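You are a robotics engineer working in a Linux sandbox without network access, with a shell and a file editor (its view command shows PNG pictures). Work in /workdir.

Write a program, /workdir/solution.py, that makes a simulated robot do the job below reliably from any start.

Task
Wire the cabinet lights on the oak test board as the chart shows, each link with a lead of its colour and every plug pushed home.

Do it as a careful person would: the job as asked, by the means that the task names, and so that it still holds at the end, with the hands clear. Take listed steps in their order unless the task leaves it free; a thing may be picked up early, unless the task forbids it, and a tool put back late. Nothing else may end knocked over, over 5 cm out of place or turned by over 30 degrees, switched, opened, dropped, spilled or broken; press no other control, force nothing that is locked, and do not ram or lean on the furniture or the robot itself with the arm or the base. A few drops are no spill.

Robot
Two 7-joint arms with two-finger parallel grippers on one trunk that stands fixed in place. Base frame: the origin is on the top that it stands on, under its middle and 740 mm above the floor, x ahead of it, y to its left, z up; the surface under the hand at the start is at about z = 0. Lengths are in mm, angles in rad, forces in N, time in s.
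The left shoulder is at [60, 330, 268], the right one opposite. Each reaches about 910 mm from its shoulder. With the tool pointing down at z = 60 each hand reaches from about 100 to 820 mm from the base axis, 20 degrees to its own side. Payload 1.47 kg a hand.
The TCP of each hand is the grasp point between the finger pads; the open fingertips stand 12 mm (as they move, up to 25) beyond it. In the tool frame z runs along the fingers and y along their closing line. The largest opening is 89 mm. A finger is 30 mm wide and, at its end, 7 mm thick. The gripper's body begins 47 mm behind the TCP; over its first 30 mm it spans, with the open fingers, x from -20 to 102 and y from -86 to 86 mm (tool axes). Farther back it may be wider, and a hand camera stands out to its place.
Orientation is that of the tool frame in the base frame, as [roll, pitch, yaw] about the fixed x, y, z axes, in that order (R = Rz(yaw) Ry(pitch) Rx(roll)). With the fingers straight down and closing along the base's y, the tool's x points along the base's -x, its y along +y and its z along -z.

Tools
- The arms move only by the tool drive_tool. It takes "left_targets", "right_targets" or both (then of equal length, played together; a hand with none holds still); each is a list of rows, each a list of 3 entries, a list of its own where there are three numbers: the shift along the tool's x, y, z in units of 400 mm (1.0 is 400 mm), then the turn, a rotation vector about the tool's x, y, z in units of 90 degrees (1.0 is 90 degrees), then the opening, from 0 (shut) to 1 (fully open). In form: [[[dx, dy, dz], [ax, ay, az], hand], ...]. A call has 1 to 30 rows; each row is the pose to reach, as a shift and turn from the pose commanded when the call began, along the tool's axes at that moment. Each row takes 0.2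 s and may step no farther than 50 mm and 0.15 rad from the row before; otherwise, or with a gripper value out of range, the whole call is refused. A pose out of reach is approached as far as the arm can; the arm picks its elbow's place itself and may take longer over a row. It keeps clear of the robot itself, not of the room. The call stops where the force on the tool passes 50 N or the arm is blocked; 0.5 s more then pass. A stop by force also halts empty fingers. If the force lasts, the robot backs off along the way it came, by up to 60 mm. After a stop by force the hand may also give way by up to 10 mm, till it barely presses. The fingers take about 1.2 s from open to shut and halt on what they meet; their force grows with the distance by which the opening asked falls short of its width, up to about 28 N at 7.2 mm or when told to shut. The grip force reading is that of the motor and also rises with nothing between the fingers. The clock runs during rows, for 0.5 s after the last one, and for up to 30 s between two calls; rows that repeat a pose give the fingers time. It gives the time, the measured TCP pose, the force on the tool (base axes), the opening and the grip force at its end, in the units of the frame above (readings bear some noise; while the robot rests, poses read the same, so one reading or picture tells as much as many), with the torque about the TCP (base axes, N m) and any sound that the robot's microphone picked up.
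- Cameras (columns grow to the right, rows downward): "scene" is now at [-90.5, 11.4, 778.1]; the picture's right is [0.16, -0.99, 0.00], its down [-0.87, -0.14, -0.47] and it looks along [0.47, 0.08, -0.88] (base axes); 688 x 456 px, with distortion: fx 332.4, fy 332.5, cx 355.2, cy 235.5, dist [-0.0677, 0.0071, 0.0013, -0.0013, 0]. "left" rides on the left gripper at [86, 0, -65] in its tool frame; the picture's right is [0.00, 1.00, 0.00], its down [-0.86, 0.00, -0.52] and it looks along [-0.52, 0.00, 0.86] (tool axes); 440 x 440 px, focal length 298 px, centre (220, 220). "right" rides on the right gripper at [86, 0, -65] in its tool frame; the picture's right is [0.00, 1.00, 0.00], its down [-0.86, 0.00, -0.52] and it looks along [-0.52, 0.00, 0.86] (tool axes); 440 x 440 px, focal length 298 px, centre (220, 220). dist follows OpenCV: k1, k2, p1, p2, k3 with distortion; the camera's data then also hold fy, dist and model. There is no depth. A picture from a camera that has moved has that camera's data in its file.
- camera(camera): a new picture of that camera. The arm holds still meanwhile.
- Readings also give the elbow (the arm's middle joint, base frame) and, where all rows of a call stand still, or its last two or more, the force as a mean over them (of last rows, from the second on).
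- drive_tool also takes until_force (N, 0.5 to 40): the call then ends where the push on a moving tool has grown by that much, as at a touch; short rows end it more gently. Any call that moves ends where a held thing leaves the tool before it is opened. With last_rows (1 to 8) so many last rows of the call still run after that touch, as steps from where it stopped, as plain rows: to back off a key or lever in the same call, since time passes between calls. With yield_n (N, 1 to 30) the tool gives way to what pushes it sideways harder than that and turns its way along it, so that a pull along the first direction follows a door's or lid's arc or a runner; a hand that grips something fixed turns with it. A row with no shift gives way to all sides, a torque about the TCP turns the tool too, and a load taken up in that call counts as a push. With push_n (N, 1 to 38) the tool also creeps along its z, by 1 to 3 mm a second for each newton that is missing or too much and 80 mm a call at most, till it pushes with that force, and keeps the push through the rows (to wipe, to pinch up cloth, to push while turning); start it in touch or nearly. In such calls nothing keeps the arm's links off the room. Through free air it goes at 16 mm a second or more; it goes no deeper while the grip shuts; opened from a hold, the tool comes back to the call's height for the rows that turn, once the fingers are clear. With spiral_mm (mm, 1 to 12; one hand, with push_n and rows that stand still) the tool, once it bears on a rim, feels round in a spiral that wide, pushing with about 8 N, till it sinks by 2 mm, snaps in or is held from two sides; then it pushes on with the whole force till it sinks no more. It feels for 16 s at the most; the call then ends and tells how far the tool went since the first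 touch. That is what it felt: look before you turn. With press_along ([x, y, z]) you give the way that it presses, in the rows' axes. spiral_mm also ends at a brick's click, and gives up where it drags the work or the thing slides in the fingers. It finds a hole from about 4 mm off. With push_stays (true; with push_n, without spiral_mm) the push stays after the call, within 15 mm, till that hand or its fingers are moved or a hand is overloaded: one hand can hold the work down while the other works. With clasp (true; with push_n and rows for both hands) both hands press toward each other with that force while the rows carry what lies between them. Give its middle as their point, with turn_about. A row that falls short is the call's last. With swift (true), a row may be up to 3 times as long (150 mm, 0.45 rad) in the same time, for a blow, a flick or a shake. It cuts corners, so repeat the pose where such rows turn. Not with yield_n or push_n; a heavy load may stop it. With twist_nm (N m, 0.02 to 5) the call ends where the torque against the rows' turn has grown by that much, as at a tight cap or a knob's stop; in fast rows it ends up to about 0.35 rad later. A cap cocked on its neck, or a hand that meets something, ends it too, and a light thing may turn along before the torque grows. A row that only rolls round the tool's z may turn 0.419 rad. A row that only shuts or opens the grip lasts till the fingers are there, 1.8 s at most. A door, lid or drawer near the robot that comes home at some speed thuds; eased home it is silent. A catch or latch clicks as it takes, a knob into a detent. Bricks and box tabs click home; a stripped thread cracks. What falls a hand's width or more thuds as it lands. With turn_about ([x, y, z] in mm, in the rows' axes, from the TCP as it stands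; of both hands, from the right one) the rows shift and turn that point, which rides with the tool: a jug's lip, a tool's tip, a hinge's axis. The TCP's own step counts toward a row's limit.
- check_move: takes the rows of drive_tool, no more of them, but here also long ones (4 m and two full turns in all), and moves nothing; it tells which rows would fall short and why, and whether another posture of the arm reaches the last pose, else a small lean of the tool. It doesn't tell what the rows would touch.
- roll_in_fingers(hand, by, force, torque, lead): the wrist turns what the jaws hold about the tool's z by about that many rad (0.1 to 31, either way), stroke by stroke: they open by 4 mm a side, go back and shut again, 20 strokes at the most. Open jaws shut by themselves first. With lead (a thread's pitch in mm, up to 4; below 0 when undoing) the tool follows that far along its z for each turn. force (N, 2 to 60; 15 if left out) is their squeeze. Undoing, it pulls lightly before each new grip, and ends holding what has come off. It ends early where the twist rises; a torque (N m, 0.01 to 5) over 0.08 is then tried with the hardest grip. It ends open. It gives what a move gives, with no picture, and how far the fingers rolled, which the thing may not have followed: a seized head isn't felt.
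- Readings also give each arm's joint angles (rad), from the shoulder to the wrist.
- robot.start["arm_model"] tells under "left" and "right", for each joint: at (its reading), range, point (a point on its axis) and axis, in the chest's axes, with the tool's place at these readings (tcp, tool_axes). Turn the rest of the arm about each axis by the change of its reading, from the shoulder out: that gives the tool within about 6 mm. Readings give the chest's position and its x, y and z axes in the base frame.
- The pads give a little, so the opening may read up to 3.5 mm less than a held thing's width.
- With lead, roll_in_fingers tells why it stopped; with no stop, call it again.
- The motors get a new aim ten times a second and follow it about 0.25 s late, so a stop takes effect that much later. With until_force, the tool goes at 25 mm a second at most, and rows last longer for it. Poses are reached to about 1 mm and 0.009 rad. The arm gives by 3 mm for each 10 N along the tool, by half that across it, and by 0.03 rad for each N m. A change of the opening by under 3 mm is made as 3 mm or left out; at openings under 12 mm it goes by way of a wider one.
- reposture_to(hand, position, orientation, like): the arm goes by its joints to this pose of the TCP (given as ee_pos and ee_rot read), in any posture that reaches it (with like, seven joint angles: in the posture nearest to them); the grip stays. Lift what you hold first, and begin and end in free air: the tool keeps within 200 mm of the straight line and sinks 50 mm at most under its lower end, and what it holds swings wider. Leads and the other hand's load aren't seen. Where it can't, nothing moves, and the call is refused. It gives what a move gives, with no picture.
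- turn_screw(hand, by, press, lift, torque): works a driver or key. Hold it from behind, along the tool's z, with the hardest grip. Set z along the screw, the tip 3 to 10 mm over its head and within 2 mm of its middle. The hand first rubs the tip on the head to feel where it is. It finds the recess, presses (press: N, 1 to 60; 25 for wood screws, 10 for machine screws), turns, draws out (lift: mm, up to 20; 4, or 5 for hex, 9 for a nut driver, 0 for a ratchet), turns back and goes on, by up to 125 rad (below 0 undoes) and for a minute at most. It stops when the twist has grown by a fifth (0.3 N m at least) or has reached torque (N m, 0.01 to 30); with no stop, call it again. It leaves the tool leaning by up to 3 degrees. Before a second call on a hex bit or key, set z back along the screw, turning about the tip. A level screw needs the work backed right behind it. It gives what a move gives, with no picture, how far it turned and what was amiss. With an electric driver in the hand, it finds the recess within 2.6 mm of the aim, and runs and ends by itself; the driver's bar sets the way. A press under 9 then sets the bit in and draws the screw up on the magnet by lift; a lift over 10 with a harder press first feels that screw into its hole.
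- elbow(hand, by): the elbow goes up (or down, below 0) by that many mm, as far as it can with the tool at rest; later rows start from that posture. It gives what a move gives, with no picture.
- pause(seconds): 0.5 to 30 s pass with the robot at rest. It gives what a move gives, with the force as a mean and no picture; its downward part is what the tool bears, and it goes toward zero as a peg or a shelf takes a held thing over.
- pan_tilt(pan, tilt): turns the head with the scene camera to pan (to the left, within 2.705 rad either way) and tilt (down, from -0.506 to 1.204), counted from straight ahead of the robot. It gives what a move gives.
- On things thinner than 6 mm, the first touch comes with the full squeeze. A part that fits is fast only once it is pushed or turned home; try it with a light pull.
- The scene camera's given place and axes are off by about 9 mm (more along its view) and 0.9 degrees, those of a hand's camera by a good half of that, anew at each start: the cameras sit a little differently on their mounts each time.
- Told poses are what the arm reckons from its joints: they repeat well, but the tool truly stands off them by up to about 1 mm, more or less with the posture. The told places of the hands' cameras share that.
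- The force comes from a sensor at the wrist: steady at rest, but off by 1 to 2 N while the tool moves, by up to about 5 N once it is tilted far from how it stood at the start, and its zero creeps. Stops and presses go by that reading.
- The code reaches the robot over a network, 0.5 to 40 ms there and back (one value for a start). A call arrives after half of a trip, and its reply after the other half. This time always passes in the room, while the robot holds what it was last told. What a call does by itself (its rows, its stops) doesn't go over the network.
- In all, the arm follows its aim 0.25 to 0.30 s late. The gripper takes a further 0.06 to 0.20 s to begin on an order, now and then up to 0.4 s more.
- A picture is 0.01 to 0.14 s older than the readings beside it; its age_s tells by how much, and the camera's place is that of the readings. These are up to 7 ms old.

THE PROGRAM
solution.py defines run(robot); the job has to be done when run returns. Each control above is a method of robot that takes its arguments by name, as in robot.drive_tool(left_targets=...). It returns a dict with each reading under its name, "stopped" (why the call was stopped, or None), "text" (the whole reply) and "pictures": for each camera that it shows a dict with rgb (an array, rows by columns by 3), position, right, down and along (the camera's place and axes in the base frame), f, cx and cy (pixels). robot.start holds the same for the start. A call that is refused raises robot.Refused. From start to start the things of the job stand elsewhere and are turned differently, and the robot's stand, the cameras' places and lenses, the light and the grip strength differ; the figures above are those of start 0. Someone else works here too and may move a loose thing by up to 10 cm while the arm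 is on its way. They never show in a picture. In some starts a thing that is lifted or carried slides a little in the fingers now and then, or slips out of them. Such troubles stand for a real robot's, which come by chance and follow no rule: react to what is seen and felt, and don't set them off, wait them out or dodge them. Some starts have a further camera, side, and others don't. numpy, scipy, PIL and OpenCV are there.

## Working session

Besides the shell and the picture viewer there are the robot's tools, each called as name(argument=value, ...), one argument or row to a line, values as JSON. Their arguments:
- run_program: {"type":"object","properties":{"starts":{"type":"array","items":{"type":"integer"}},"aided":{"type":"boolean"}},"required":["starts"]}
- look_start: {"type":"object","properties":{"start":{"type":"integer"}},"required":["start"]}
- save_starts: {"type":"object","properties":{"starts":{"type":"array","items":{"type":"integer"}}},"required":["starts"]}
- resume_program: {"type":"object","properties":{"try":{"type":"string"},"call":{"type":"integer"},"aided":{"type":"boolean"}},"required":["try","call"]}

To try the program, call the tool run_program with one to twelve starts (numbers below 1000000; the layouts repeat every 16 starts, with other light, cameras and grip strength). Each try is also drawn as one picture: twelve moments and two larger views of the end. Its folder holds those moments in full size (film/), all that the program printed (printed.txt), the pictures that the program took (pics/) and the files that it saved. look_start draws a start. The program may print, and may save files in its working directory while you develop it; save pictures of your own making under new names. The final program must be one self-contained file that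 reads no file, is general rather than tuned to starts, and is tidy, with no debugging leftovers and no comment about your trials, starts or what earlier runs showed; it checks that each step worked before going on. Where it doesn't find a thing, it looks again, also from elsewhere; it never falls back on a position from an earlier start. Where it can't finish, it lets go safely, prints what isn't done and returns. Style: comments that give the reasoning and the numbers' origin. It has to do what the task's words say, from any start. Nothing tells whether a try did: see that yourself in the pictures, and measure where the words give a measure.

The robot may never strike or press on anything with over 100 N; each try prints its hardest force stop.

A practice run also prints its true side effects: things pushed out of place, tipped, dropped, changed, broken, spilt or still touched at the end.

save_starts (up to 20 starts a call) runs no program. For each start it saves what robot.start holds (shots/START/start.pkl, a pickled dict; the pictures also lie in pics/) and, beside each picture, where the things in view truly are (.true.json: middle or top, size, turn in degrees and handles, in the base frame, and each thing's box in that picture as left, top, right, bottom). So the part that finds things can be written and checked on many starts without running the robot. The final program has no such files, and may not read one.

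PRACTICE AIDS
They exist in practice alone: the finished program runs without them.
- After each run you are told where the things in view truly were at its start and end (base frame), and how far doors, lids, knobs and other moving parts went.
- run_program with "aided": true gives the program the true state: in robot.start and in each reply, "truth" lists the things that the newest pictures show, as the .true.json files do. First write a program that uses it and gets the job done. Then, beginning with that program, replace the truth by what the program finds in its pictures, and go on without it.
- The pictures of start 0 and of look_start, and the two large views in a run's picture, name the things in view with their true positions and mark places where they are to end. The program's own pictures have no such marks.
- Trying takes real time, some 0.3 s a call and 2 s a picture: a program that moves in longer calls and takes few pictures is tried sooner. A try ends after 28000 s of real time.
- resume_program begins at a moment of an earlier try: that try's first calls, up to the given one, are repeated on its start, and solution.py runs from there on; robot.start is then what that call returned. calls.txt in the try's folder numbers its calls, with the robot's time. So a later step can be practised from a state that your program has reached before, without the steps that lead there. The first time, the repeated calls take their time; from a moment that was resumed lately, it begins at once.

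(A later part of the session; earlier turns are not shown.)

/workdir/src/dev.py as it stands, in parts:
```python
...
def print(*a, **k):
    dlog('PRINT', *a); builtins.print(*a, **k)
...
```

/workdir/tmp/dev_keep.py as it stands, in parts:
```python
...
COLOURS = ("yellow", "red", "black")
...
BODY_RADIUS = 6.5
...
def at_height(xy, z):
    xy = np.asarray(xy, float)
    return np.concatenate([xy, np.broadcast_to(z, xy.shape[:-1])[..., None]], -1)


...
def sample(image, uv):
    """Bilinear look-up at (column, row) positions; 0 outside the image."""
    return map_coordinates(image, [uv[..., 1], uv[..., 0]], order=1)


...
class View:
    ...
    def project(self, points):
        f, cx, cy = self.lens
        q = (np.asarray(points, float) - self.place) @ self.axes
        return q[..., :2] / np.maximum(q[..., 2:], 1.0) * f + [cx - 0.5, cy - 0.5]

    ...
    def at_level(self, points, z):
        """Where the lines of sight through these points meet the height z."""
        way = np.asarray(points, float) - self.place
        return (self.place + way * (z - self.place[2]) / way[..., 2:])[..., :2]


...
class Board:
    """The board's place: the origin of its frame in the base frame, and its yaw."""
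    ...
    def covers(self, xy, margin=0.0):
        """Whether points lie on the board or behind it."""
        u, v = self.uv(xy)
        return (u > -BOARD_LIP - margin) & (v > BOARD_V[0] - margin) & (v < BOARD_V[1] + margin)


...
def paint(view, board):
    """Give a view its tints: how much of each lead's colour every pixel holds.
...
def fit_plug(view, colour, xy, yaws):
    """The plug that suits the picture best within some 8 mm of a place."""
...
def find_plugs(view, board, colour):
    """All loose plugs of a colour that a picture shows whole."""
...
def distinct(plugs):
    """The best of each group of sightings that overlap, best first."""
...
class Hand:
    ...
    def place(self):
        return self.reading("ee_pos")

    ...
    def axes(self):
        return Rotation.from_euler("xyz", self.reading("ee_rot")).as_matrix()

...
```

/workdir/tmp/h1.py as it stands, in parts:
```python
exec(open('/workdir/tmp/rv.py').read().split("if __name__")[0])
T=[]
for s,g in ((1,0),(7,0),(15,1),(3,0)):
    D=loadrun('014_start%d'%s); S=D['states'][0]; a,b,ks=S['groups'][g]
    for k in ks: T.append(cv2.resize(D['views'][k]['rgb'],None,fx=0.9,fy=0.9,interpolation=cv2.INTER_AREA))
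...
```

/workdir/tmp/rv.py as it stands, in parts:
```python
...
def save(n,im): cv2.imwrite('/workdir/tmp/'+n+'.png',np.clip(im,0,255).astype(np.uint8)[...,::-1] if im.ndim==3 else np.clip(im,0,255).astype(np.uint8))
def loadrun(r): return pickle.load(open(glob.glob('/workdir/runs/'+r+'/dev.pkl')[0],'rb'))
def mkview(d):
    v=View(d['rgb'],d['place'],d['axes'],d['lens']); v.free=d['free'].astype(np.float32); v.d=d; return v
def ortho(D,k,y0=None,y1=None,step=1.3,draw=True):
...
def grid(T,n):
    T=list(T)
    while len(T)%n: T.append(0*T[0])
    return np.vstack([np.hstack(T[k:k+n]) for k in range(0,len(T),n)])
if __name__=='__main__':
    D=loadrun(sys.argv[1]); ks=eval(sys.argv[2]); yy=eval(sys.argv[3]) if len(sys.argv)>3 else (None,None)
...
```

View /workdir/tmp/b.png

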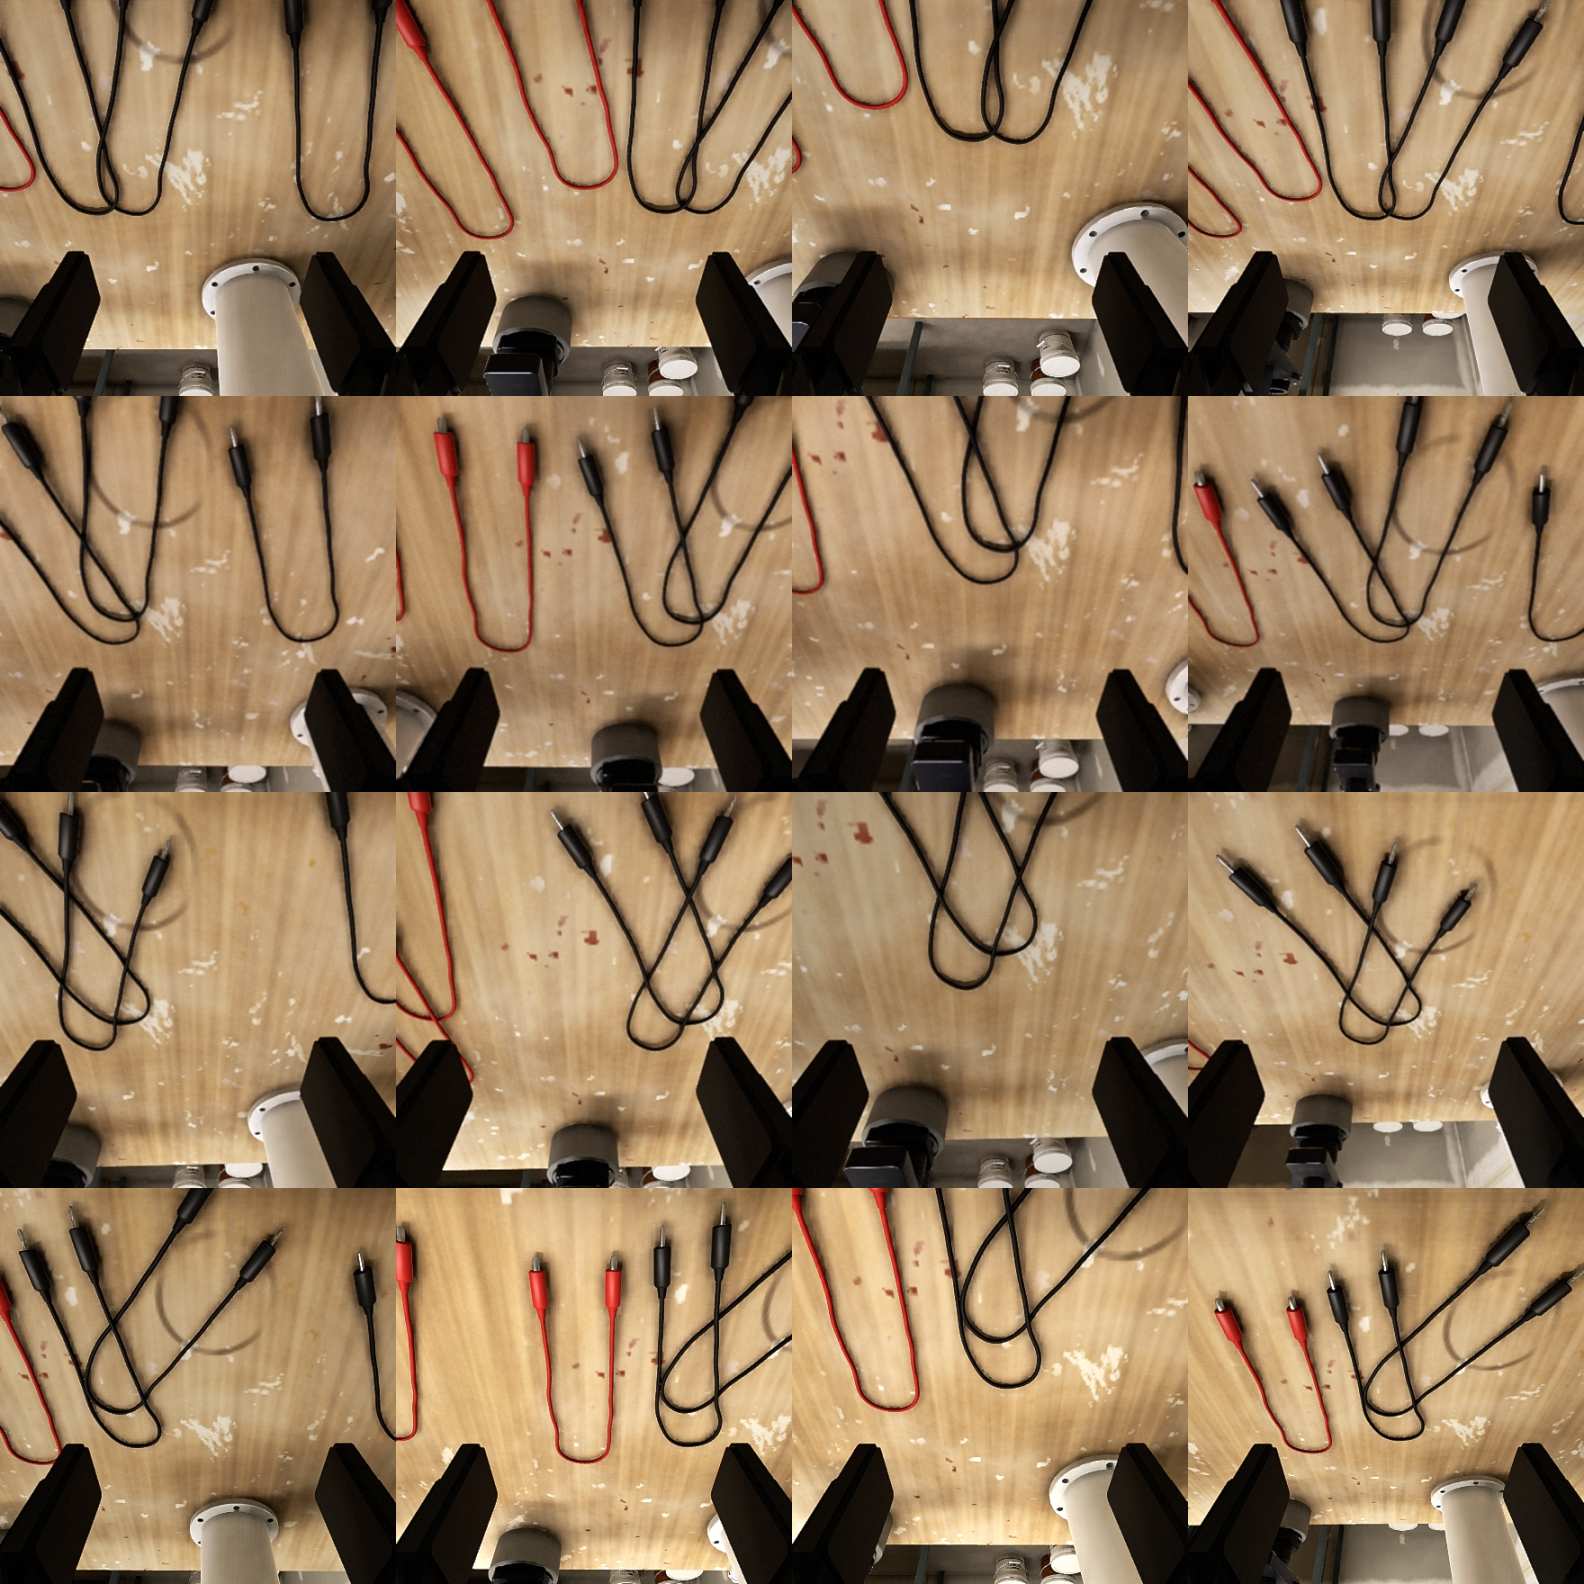

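View /workdir/tmp/a.png

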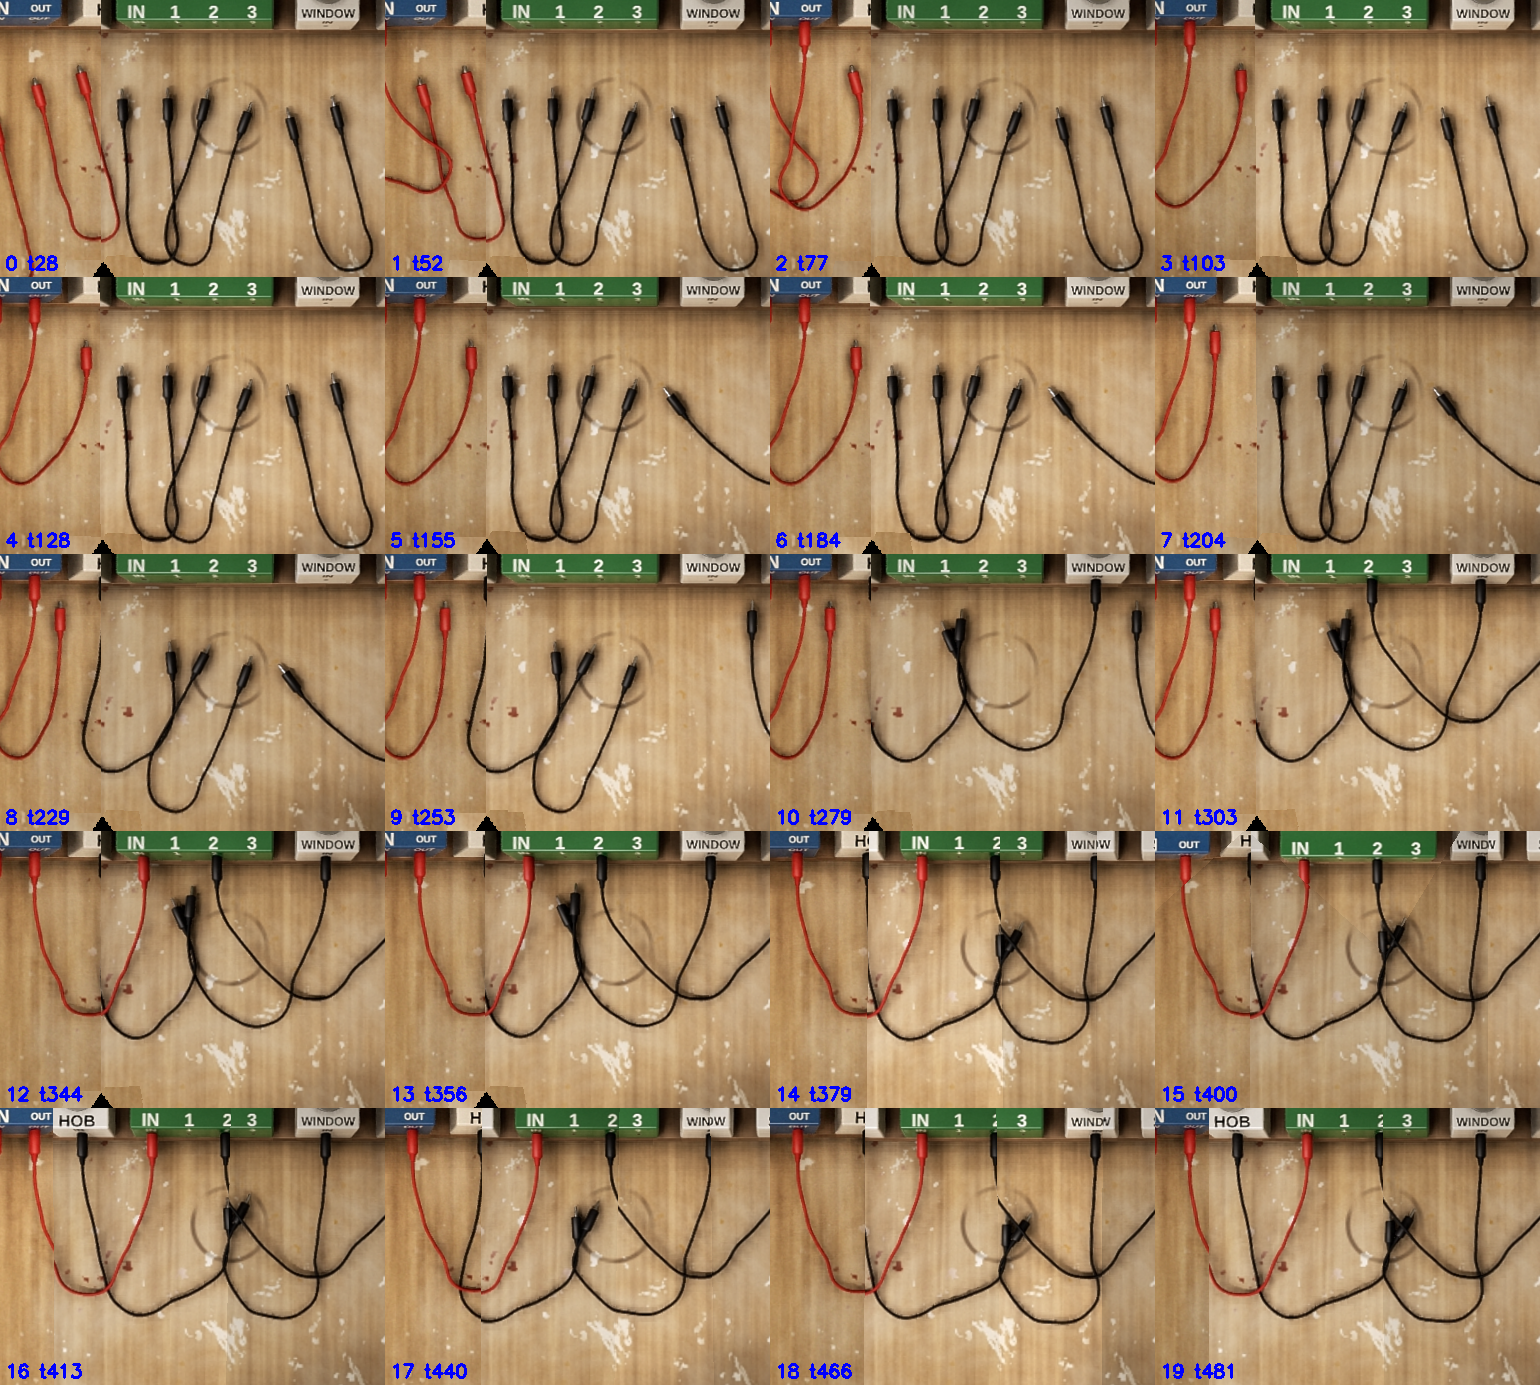

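```bash
cd /workdir; cat > tmp/h2.py <<'E'
exec(open('/workdir/tmp/rv.py').read().split("if __name__")[0])
def resample(c,step):
    s=np.r_[0,np.cumsum(np.linalg.norm(np.diff(c,axis=0),axis=1))]
    t=np.arange(0,s[-1],step); return np.stack([np.interp(t,s,c[:,k]) for k in range(c.shape[1])],1)
def heights(views,colour,cord):
    c=resample(gaussian_filter1d(cord,1.5,axis=0,mode='nearest'),3.0)
    d=np.gradient(c,axis=0); n=d[:,::-1]*[1,-1]/np.linalg.norm(d,axis=1)[:,None]
    ts=np.arange(-6,6.01,0.5); hs=np.arange(-3,13.01,0.5)
    P=at_height(c[:,None,None,:]+ts[None,:,None,None]*n[:,None,None,:]+0*hs[None,None,:,None],hs[None,None,:]+0*ts[None,:,None]+np.zeros((len(c),1,1)))
    tot=0;cnt=0
    for v in views:
        sig=2.0*v.lens[0]/v.place[2]
        img=cv2.GaussianBlur(v.tints[colour],(0,0),sig*0.6)
        uv=v.project(P); ok=sample(v.free,uv).min((1,2))>0.99
        tot=tot+sample(img,uv)*ok[:,None,None]; cnt=cnt+ok
    score=tot/4
    # viterbi with quadratic transitions
    acc=score[0]; back=[]
    dt=ts[:,None]-ts; dh=hs[:,None]-hs
    for k in range(1,len(c)):
        a=acc[None,:,:]-0.08*dt[:,:,None]**2; bt=a.argmax(1); a=a.max(1)
        b=a[:,None,:]-0.12*dh[None]**2; bh=b.argmax(2); acc=b.max(2)+score[k]; back.append((bt,bh))
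    i,j=np.unravel_index(acc.argmax(),acc.shape); path=[(i,j)]
    for bt,bh in back[::-1]:
        j=bh[i,j]; i=bt[i,j]; path.append((i,j))
    path=np.array(path[::-1])
    return c+ts[path[:,0],None]*n, hs[path[:,1]], cnt
if __name__=='__main__':
  T=[]
  for s,g in eval(sys.argv[1]):
    D=loadrun('014_start%d'%s); S=D['states'][0]; a,b,ks=S['groups'][g]; B=Board(*S['board'])
    V=[paint(mkview(D['views'][k]),B) for k in ks]
    R=[heights(V,S['ends'][i]['colour'],S['ends'][i]['cord']) for i in (a,b)]
    allp=np.vstack([r[0] for r in R]); c=(allp.min(0)+allp.max(0))/2; sc=2.2
    im=np.full((500,500,3),60,np.uint8)
    for (xy,h,cnt),q in zip(R,(0,1)):
        for p,z,m in sorted(zip(xy,h,cnt),key=lambda t:t[1]):
            col=cv2.applyColorMap(np.uint8([[np.clip((z+0)/10,0,1)*255]]),cv2.COLORMAP_JET)[0,0,::-1]
            pt=(int(250-(p[1]-c[1])*sc),int(250-(p[0]-c[0])*sc))
            if q: cv2.circle(im,pt,3 if m>1 else 1,tuple(map(int,col)),-1)
            else: cv2.rectangle(im,(pt[0]-2,pt[1]-2),(pt[0]+2,pt[1]+2),tuple(map(int,col)),-1 if m>1 else 1)
    cv2.putText(im,'%d/%d'%(s,g),(5,490),0,0.8,(255,255,255),2); T.append(im)
  save('a',grid(T,3))
E
python3 tmp/h2.py '((1,0),(7,0),(15,1),(3,0),(10,0),(8,1),(4,0),(13,0),(12,0))'
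```

```text
(no output)
```

View /workdir/tmp/a.png

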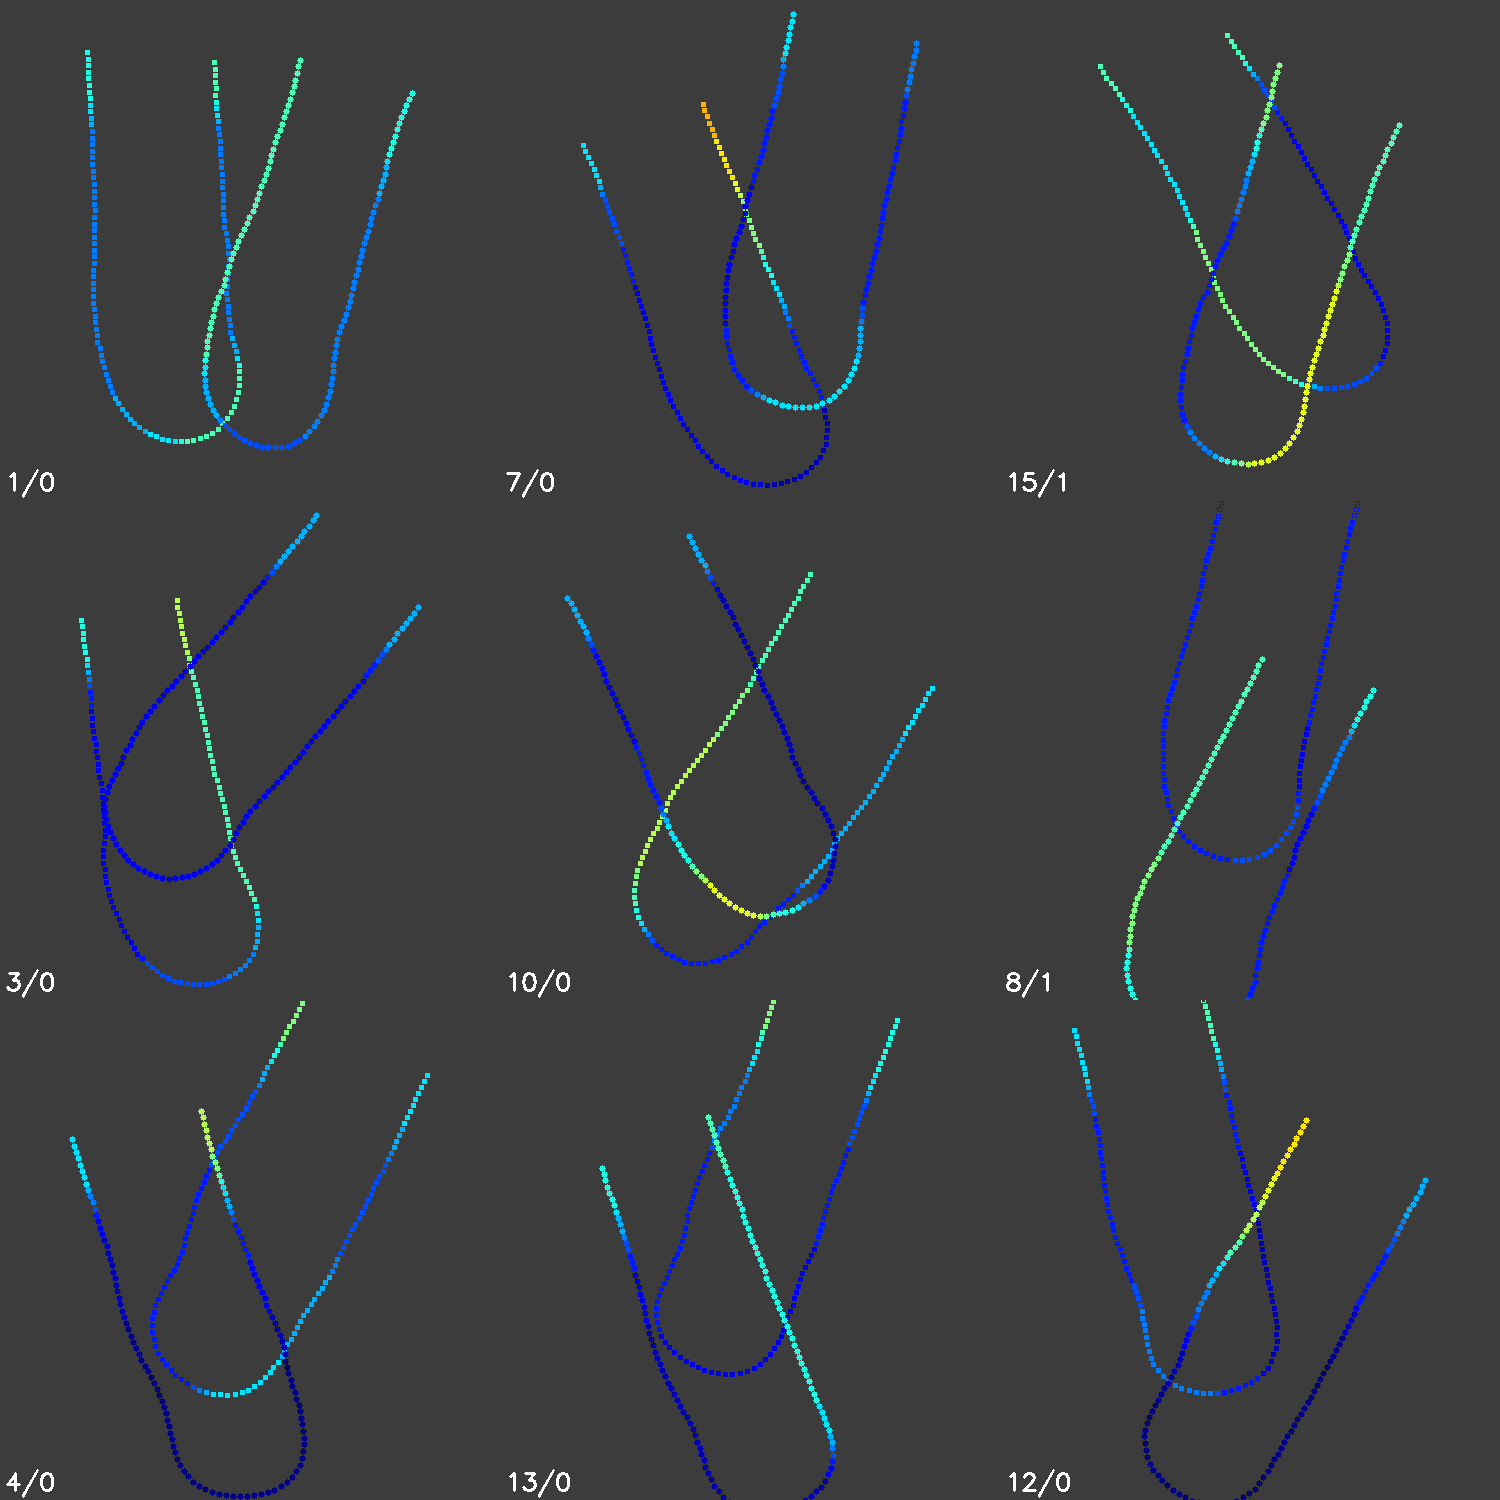

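```bash
cd /workdir; python3 tmp/h2.py '((0,0),(0,1),(2,0),(2,1),(5,0),(5,1),(8,0),(12,1),(12,2),(12,3),(15,0))'; python3 -c "
import cv2;im=cv2.imread('tmp/a.png');cv2.imwrite('tmp/a.png',cv2.resize(im,None,fx=.75,fy=.75,interpolation=cv2.INTER_AREA))"
cat > tmp/h1.py <<'E'
exec(open('/workdir/tmp/rv.py').read().split("if __name__")[0])
T=[]
for s,g in ((2,1),(5,1),(12,1),(12,3)):
    D=loadrun('014_start%d'%s); S=D['states'][0]; a,b,ks=S['groups'][g]
    for k in ks[1:]: T.append(D['views'][k]['rgb'][:300])
save('b',grid(T,3))
E
python3 tmp/h1.py
```

```text
(no output)
```

View /workdir/tmp/a.png

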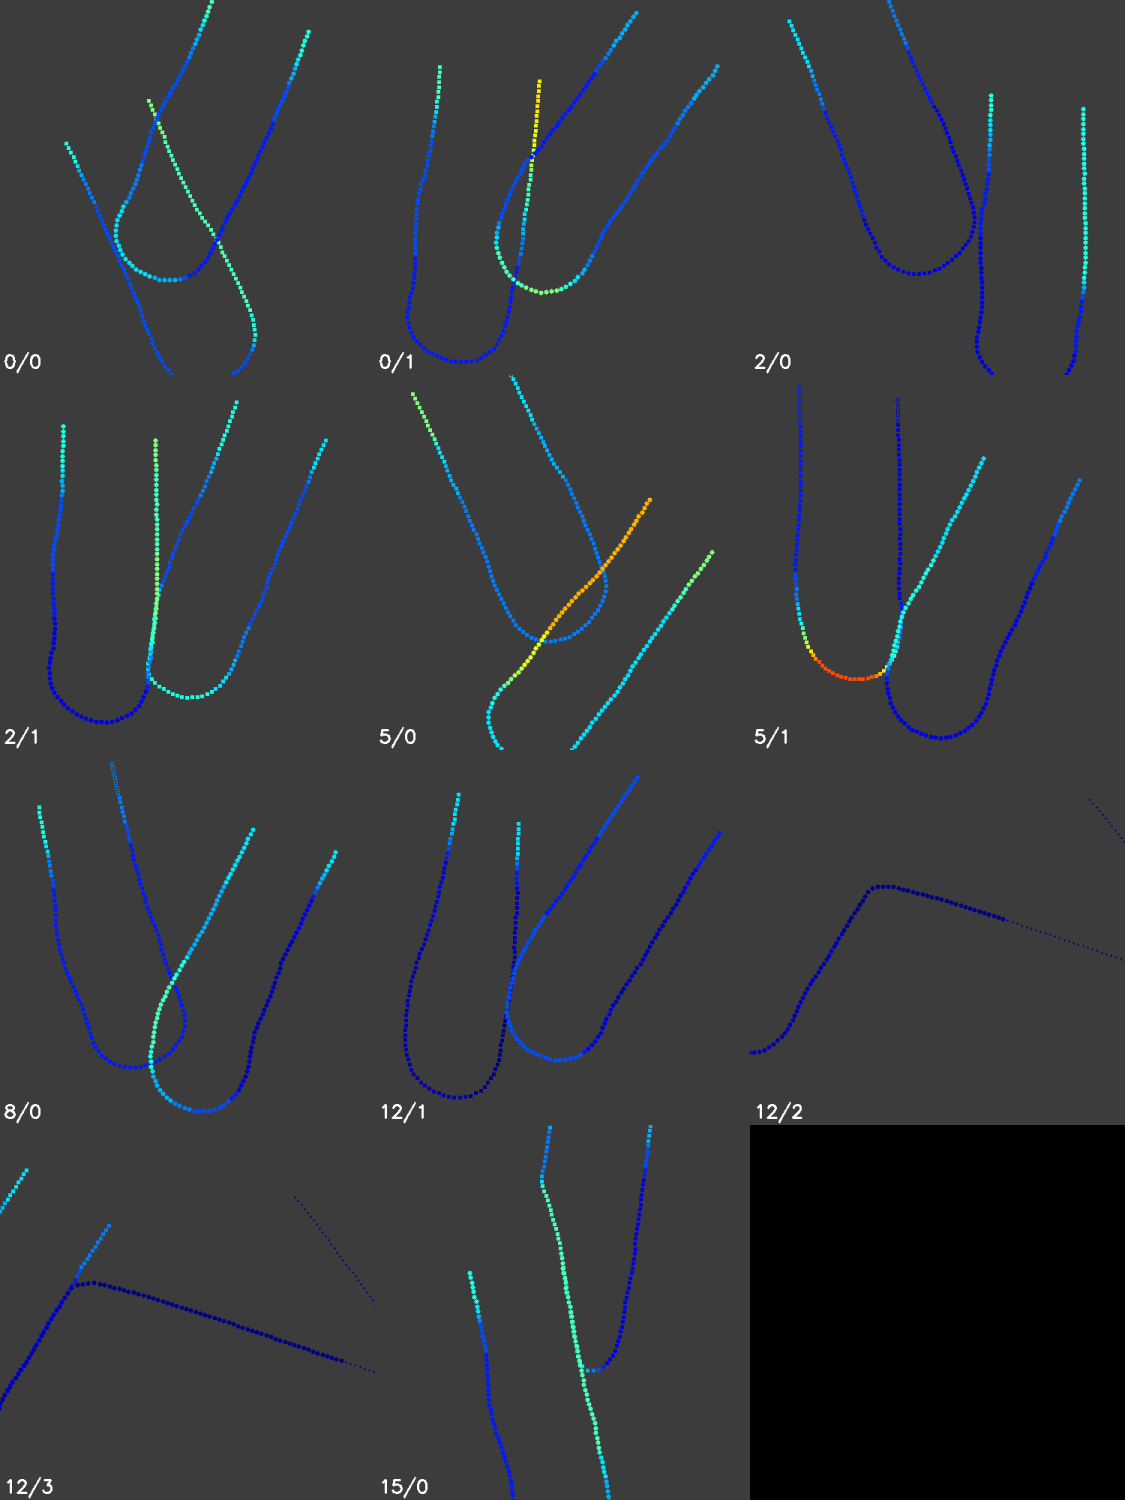

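View /workdir/tmp/b.png

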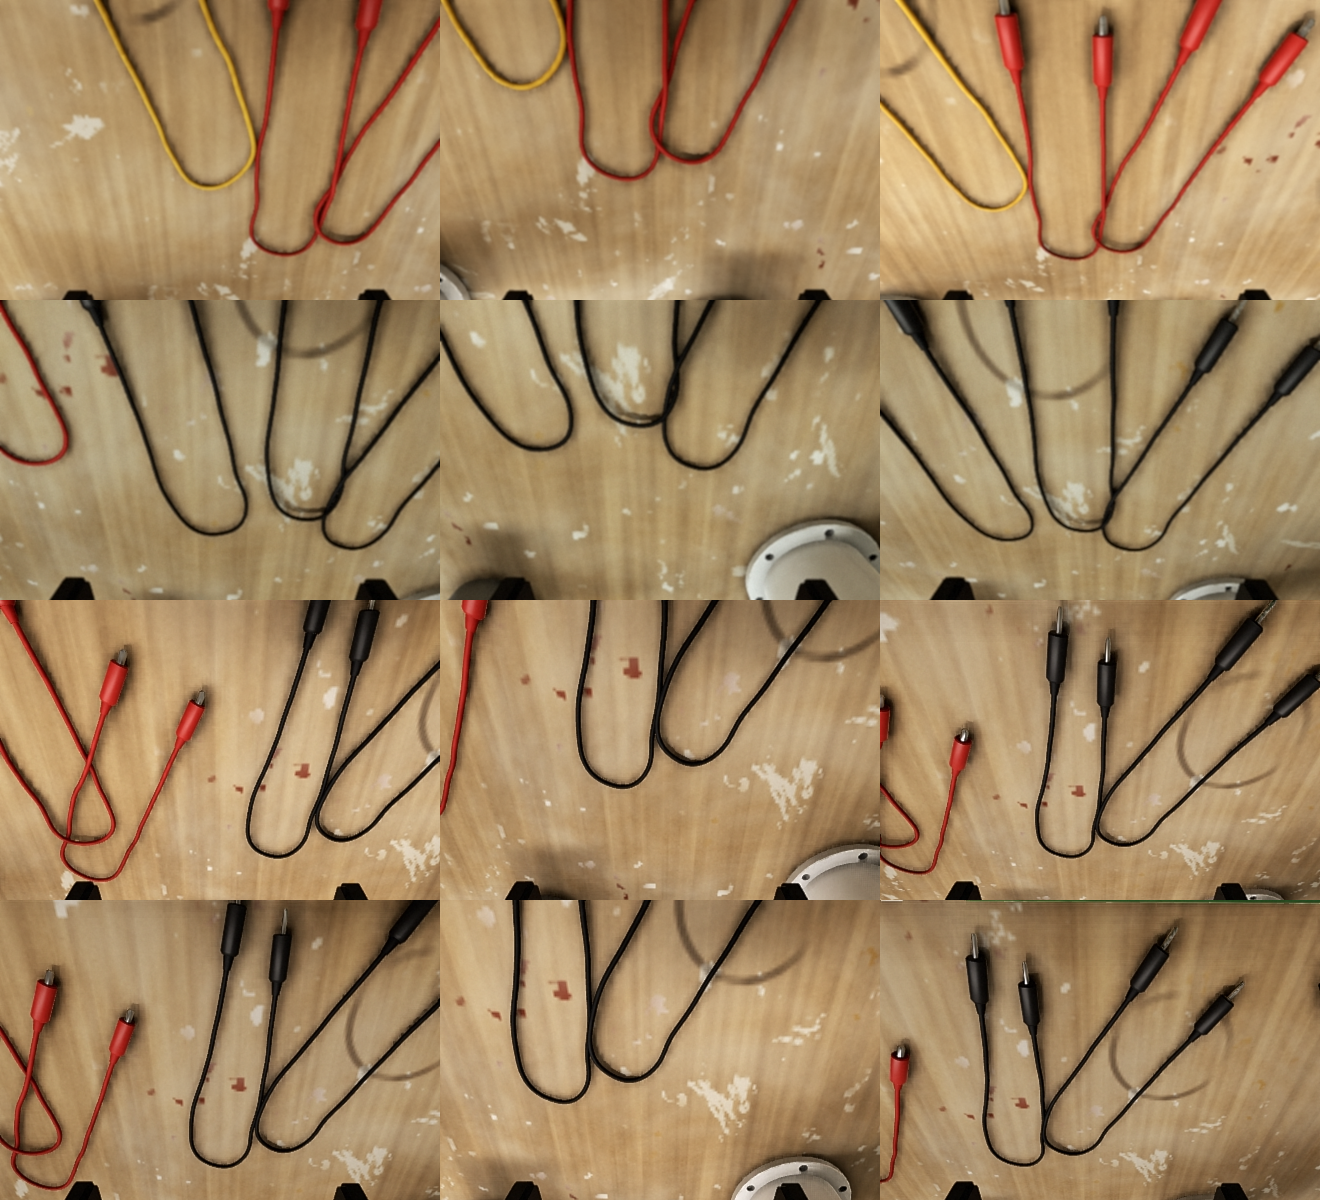

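```bash
cd /workdir; cat > tmp/h3.py <<'E'
exec(open('/workdir/tmp/rv.py').read().split("if __name__")[0])
T=[]
for s in (12,15,3,5):
    D=loadrun('014_start%d'%s); S=D['states'][0]; b=Board(*S['board'])
    T.append(ortho(D,0,b.origin[1]+480,b.origin[1]-560)); print(s,S['views'],[(i,e['other']) for i,e in enumerate(S['ends'])])
save('a',grid(T,2))
E
python3 tmp/h3.py
```

```text
12 [8, 9] [(0, 1), (1, 0), (2, 5), (3, 4), (4, 3), (5, 2), (6, 10), (7, 9), (8, 11), (9, 7), (10, 6), (11, 8)]
15 [8, 9] [(0, 1), (1, 0), (2, 3), (3, 2), (4, 5), (5, 4), (6, 8), (7, 11), (8, 6), (9, 10), (10, 9), (11, 7)]
3 [8, 9] [(0, 1), (1, 0), (2, 5), (3, 4), (4, 3), (5, 2), (6, 11), (7, 9), (8, 10), (9, 7), (10, 8), (11, 6)]
5 [8, 9] [(0, 1), (1, 0), (2, 3), (3, 2), (4, 5), (5, 4), (6, 8), (7, 9), (8, 6), (9, 7), (10, 11), (11, 10)]
```

View /workdir/tmp/a.png

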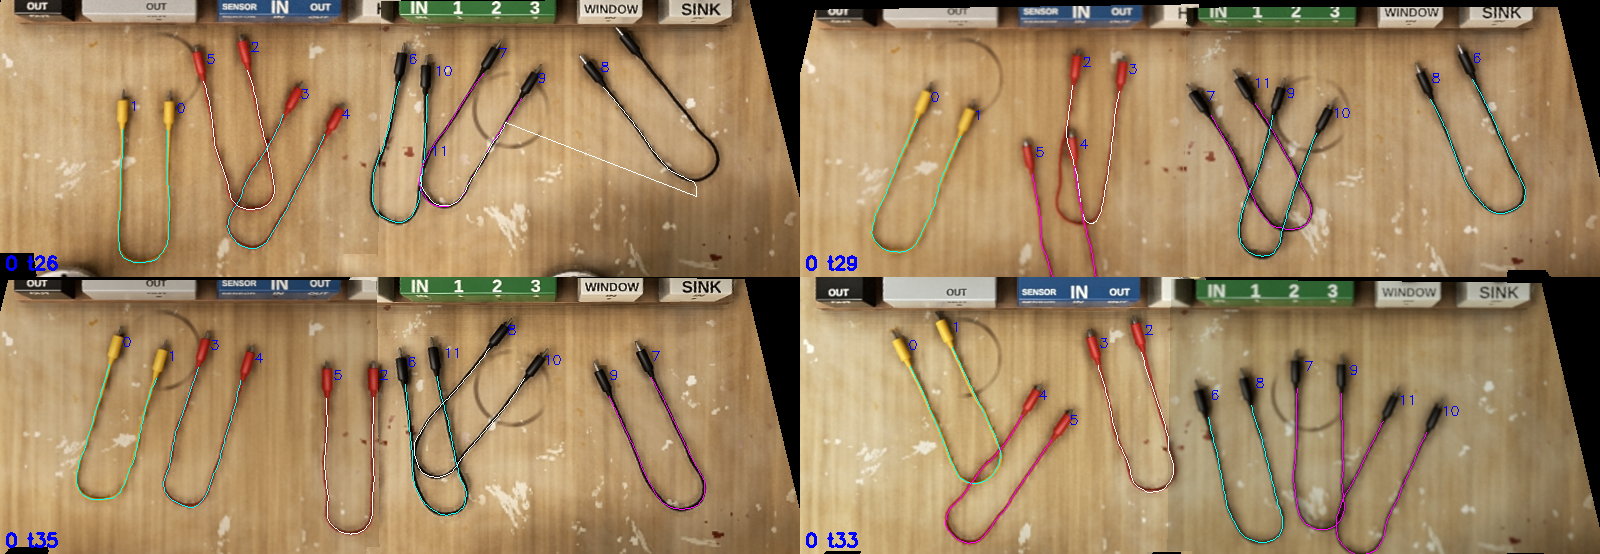

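```bash
cd /workdir; cat > tmp/h4.py <<'E'
exec(open('/workdir/tmp/rv.py').read().split("if __name__")[0])
for s in (0,1,2,3,4,5,7,8,10,12,13,15):
    D=loadrun('014_start%d'%s); S=D['states'][0]; b=Board(*S['board'])
    V=[paint(mkview(D['views'][k]),b) for k in S['views']]
    print(s,[[round(p.score,2) for p in distinct([p for v in V for p in find_plugs(v,b,c)])] for c in COLOURS])
    if s==12:
        print([(p.xy.round(),round(p.yaw,2),round(p.score,2)) for p in distinct([p for v in V for p in find_plugs(v,b,'black')])])
        v=V[1]; save('a',cv2.resize(np.hstack([v.rgb,np.repeat(v.tints['black'][...,None]*255,3,2)])[:300],None,fx=1.8,fy=1.8))
E
python3 tmp/h4.py
```

```text
0 [[np.float64(1.08), np.float64(0.97)], [np.float64(1.22), np.float64(1.17), np.float64(1.14), np.float64(1.13)], [np.float64(1.1), np.float64(1.09), np.float64(1.07), np.float64(1.06), np.float64(1.04), np.float64(1.01)]]
1 [[np.float64(1.14), np.float64(1.12)], [np.float64(1.22), np.float64(1.18), np.float64(1.07), np.float64(0.99)], [np.float64(1.29), np.float64(1.24), np.float64(1.19), np.float64(1.19), np.float64(1.17), np.float64(1.13)]]
2 [[np.float64(1.05), np.float64(1.01)], [np.float64(1.01), np.float64(0.98), np.float64(0.96), np.float64(0.91)], [np.float64(1.27), np.float64(1.11), np.float64(1.11), np.float64(1.1), np.float64(1.08), np.float64(1.08)]]
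3 [[np.float64(1.17), np.float64(1.15)], [np.float64(1.22), np.float64(1.14), np.float64(1.12), np.float64(1.12)], [np.float64(1.3), np.float64(1.3), np.float64(1.25), np.float64(1.24), np.float64(1.23), np.float64(1.17), np.float64(0.5), np.float64(0.42)]]
4 [[np.float64(1.04), np.float64(1.03)], [np.float64(1.2), np.float64(1.15), np.float64(1.11), np.float64(0.97)], [np.float64(1.31), np.float64(1.3), np.float64(1.16), np.float64(1.16), np.float64(1.14), np.float64(1.14)]]
5 [[np.float64(1.0), np.float64(0.99)], [np.float64(1.22), np.float64(1.17), np.float64(1.03), np.float64(1.02)], [np.float64(1.31), np.float64(1.11), np.float64(1.11), np.float64(1.07), np.float64(1.06), np.float64(1.0)]]
7 [[np.float64(1.05), np.float64(0.98)], [np.float64(1.19), np.float64(1.17), np.float64(1.15), np.float64(1.13)], [np.float64(1.32), np.float64(1.15), np.float64(1.12), np.float64(1.1), np.float64(1.09), np.float64(1.09)]]
8 [[np.float64(1.19), np.float64(1.13)], [np.float64(1.13), np.float64(1.09), np.float64(1.01), np.float64(0.86)], [np.float64(1.3), np.float64(1.25), np.float64(1.21), np.float64(1.17), np.float64(1.14), np.float64(1.07), np.float64(0.4), np.float64(0.36)]]
10 [[np.float64(1.24), np.float64(1.2)], [np.float64(1.27), np.float64(1.21), np.float64(1.19), np.float64(1.11)], [np.float64(1.34), np.float64(1.19), np.float64(1.19), np.float64(1.18), np.float64(1.15), np.float64(1.14), np.float64(0.69)]]
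12 [[np.float64(1.06), np.float64(1.04)], [np.float64(1.14), np.float64(1.1), np.float64(1.05), np.float64(1.05)], [np.float64(1.28), np.float64(1.25), np.float64(1.22), np.float64(1.21), np.float64(1.18), np.float64(0.62), np.float64(0.39)]]
[(array([ 396., -106.]), np.float64(-0.18), np.float64(1.28)), (array([ 403., -224.]), np.float64(-0.54), np.float64(1.25)), (array([ 385., -356.]), np.float64(0.66), np.float64(1.22)), (array([ 371., -274.]), np.float64(-0.58), np.float64(1.21)), (array([ 380., -141.]), np.float64(-0.04), np.float64(1.18)), (array([ 276., -135.]), np.float64(-0.25), np.float64(0.62)), (array([ 236., -130.]), np.float64(3.05), np.float64(0.39))]
13 [[np.float64(1.13), np.float64(1.1)], [np.float64(1.2), np.float64(1.19), np.float64(1.15), np.float64(1.06)], [np.float64(1.31), np.float64(1.16), np.float64(1.15), np.float64(1.12), np.float64(1.09), np.float64(1.06)]]
15 [[np.float64(1.06), np.float64(1.02)], [np.float64(1.11), np.float64(1.08), np.float64(0.89), np.float64(0.8)], [np.float64(1.29), np.float64(1.25), np.float64(1.24), np.float64(1.17), np.float64(1.15), np.float64(1.14), np.float64(0.4)]]
```

View /workdir/tmp/a.png

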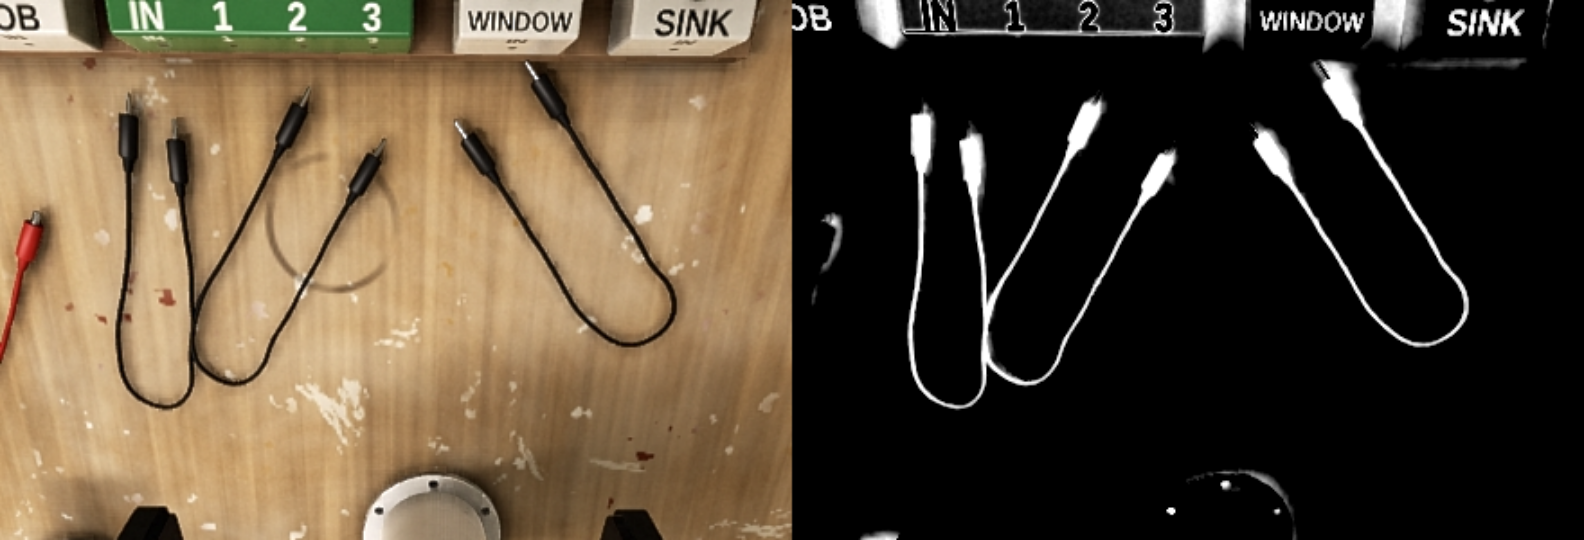

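```bash
cd /workdir; cat > tmp/h5.py <<'E'
exec(open('/workdir/tmp/rv.py').read().split("if __name__")[0])
D=loadrun('014_start12'); S=D['states'][0]; board=Board(*S['board']); print(board.origin,board.yaw)
view=paint(mkview(D['views'][9]),board); colour='black'
x, y = np.meshgrid(np.arange(60.0, 640, 1.5), np.arange(-640.0, 640, 1.5), indexing="ij")
grid = np.stack([x, y], -1)
tint = sample(view.tints[colour], view.project(at_height(grid, BODY_RADIUS)))
disc = cv2.getStructuringElement(cv2.MORPH_ELLIPSE, (7, 7)).astype(np.float32)
filled = cv2.GaussianBlur(cv2.filter2D(tint, -1, disc / disc.sum()), (0, 0), 2.5)
peaks = (filled > 0.55) & (filled == maximum_filter(filled, 7)) & ~board.covers(grid, 4.0)
for xy in grid[peaks]:
    p=fit_plug(view, colour, xy, np.arange(-np.pi, np.pi, np.pi / 12)); print(xy,p.xy,p.yaw,p.score)
print(view.at_level(view.place+view.axes@[(305-220)/298,(53-220)/298,1],6.5))
E
python3 tmp/h5.py
```

```text
[437.39680044 -65.34890672] -0.03840187448624647
[ 60.  -20.5] [ 54.1 -12.2] -1.4539969389957463 0.7005097462312766
[ 231. -133.] [ 232.5 -135.7] -3.141592653589793 0.36858290947663286
[ 276.  -140.5] [ 281.2 -142. ] -0.24679938779914767 0.4531647606187984
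[ 372.  -275.5] [ 370.7 -274.5] -0.5785987755982971 1.2072519365025343
[ 382.5 -142. ] [ 379.8 -140.9] -0.03999999999999826 1.175281135815075
[ 387. -355.] [ 384.8 -356.2] 0.6585987755983007 1.2225887898608425
[ 396.  -107.5] [ 395.2 -107.5] -0.1667993877991476 1.2523440077154544
[ 405.  -224.5] [ 403.4 -223.7] -0.5385987755982975 1.2495344732896598
[ 421.69338189 -402.53016444]
```

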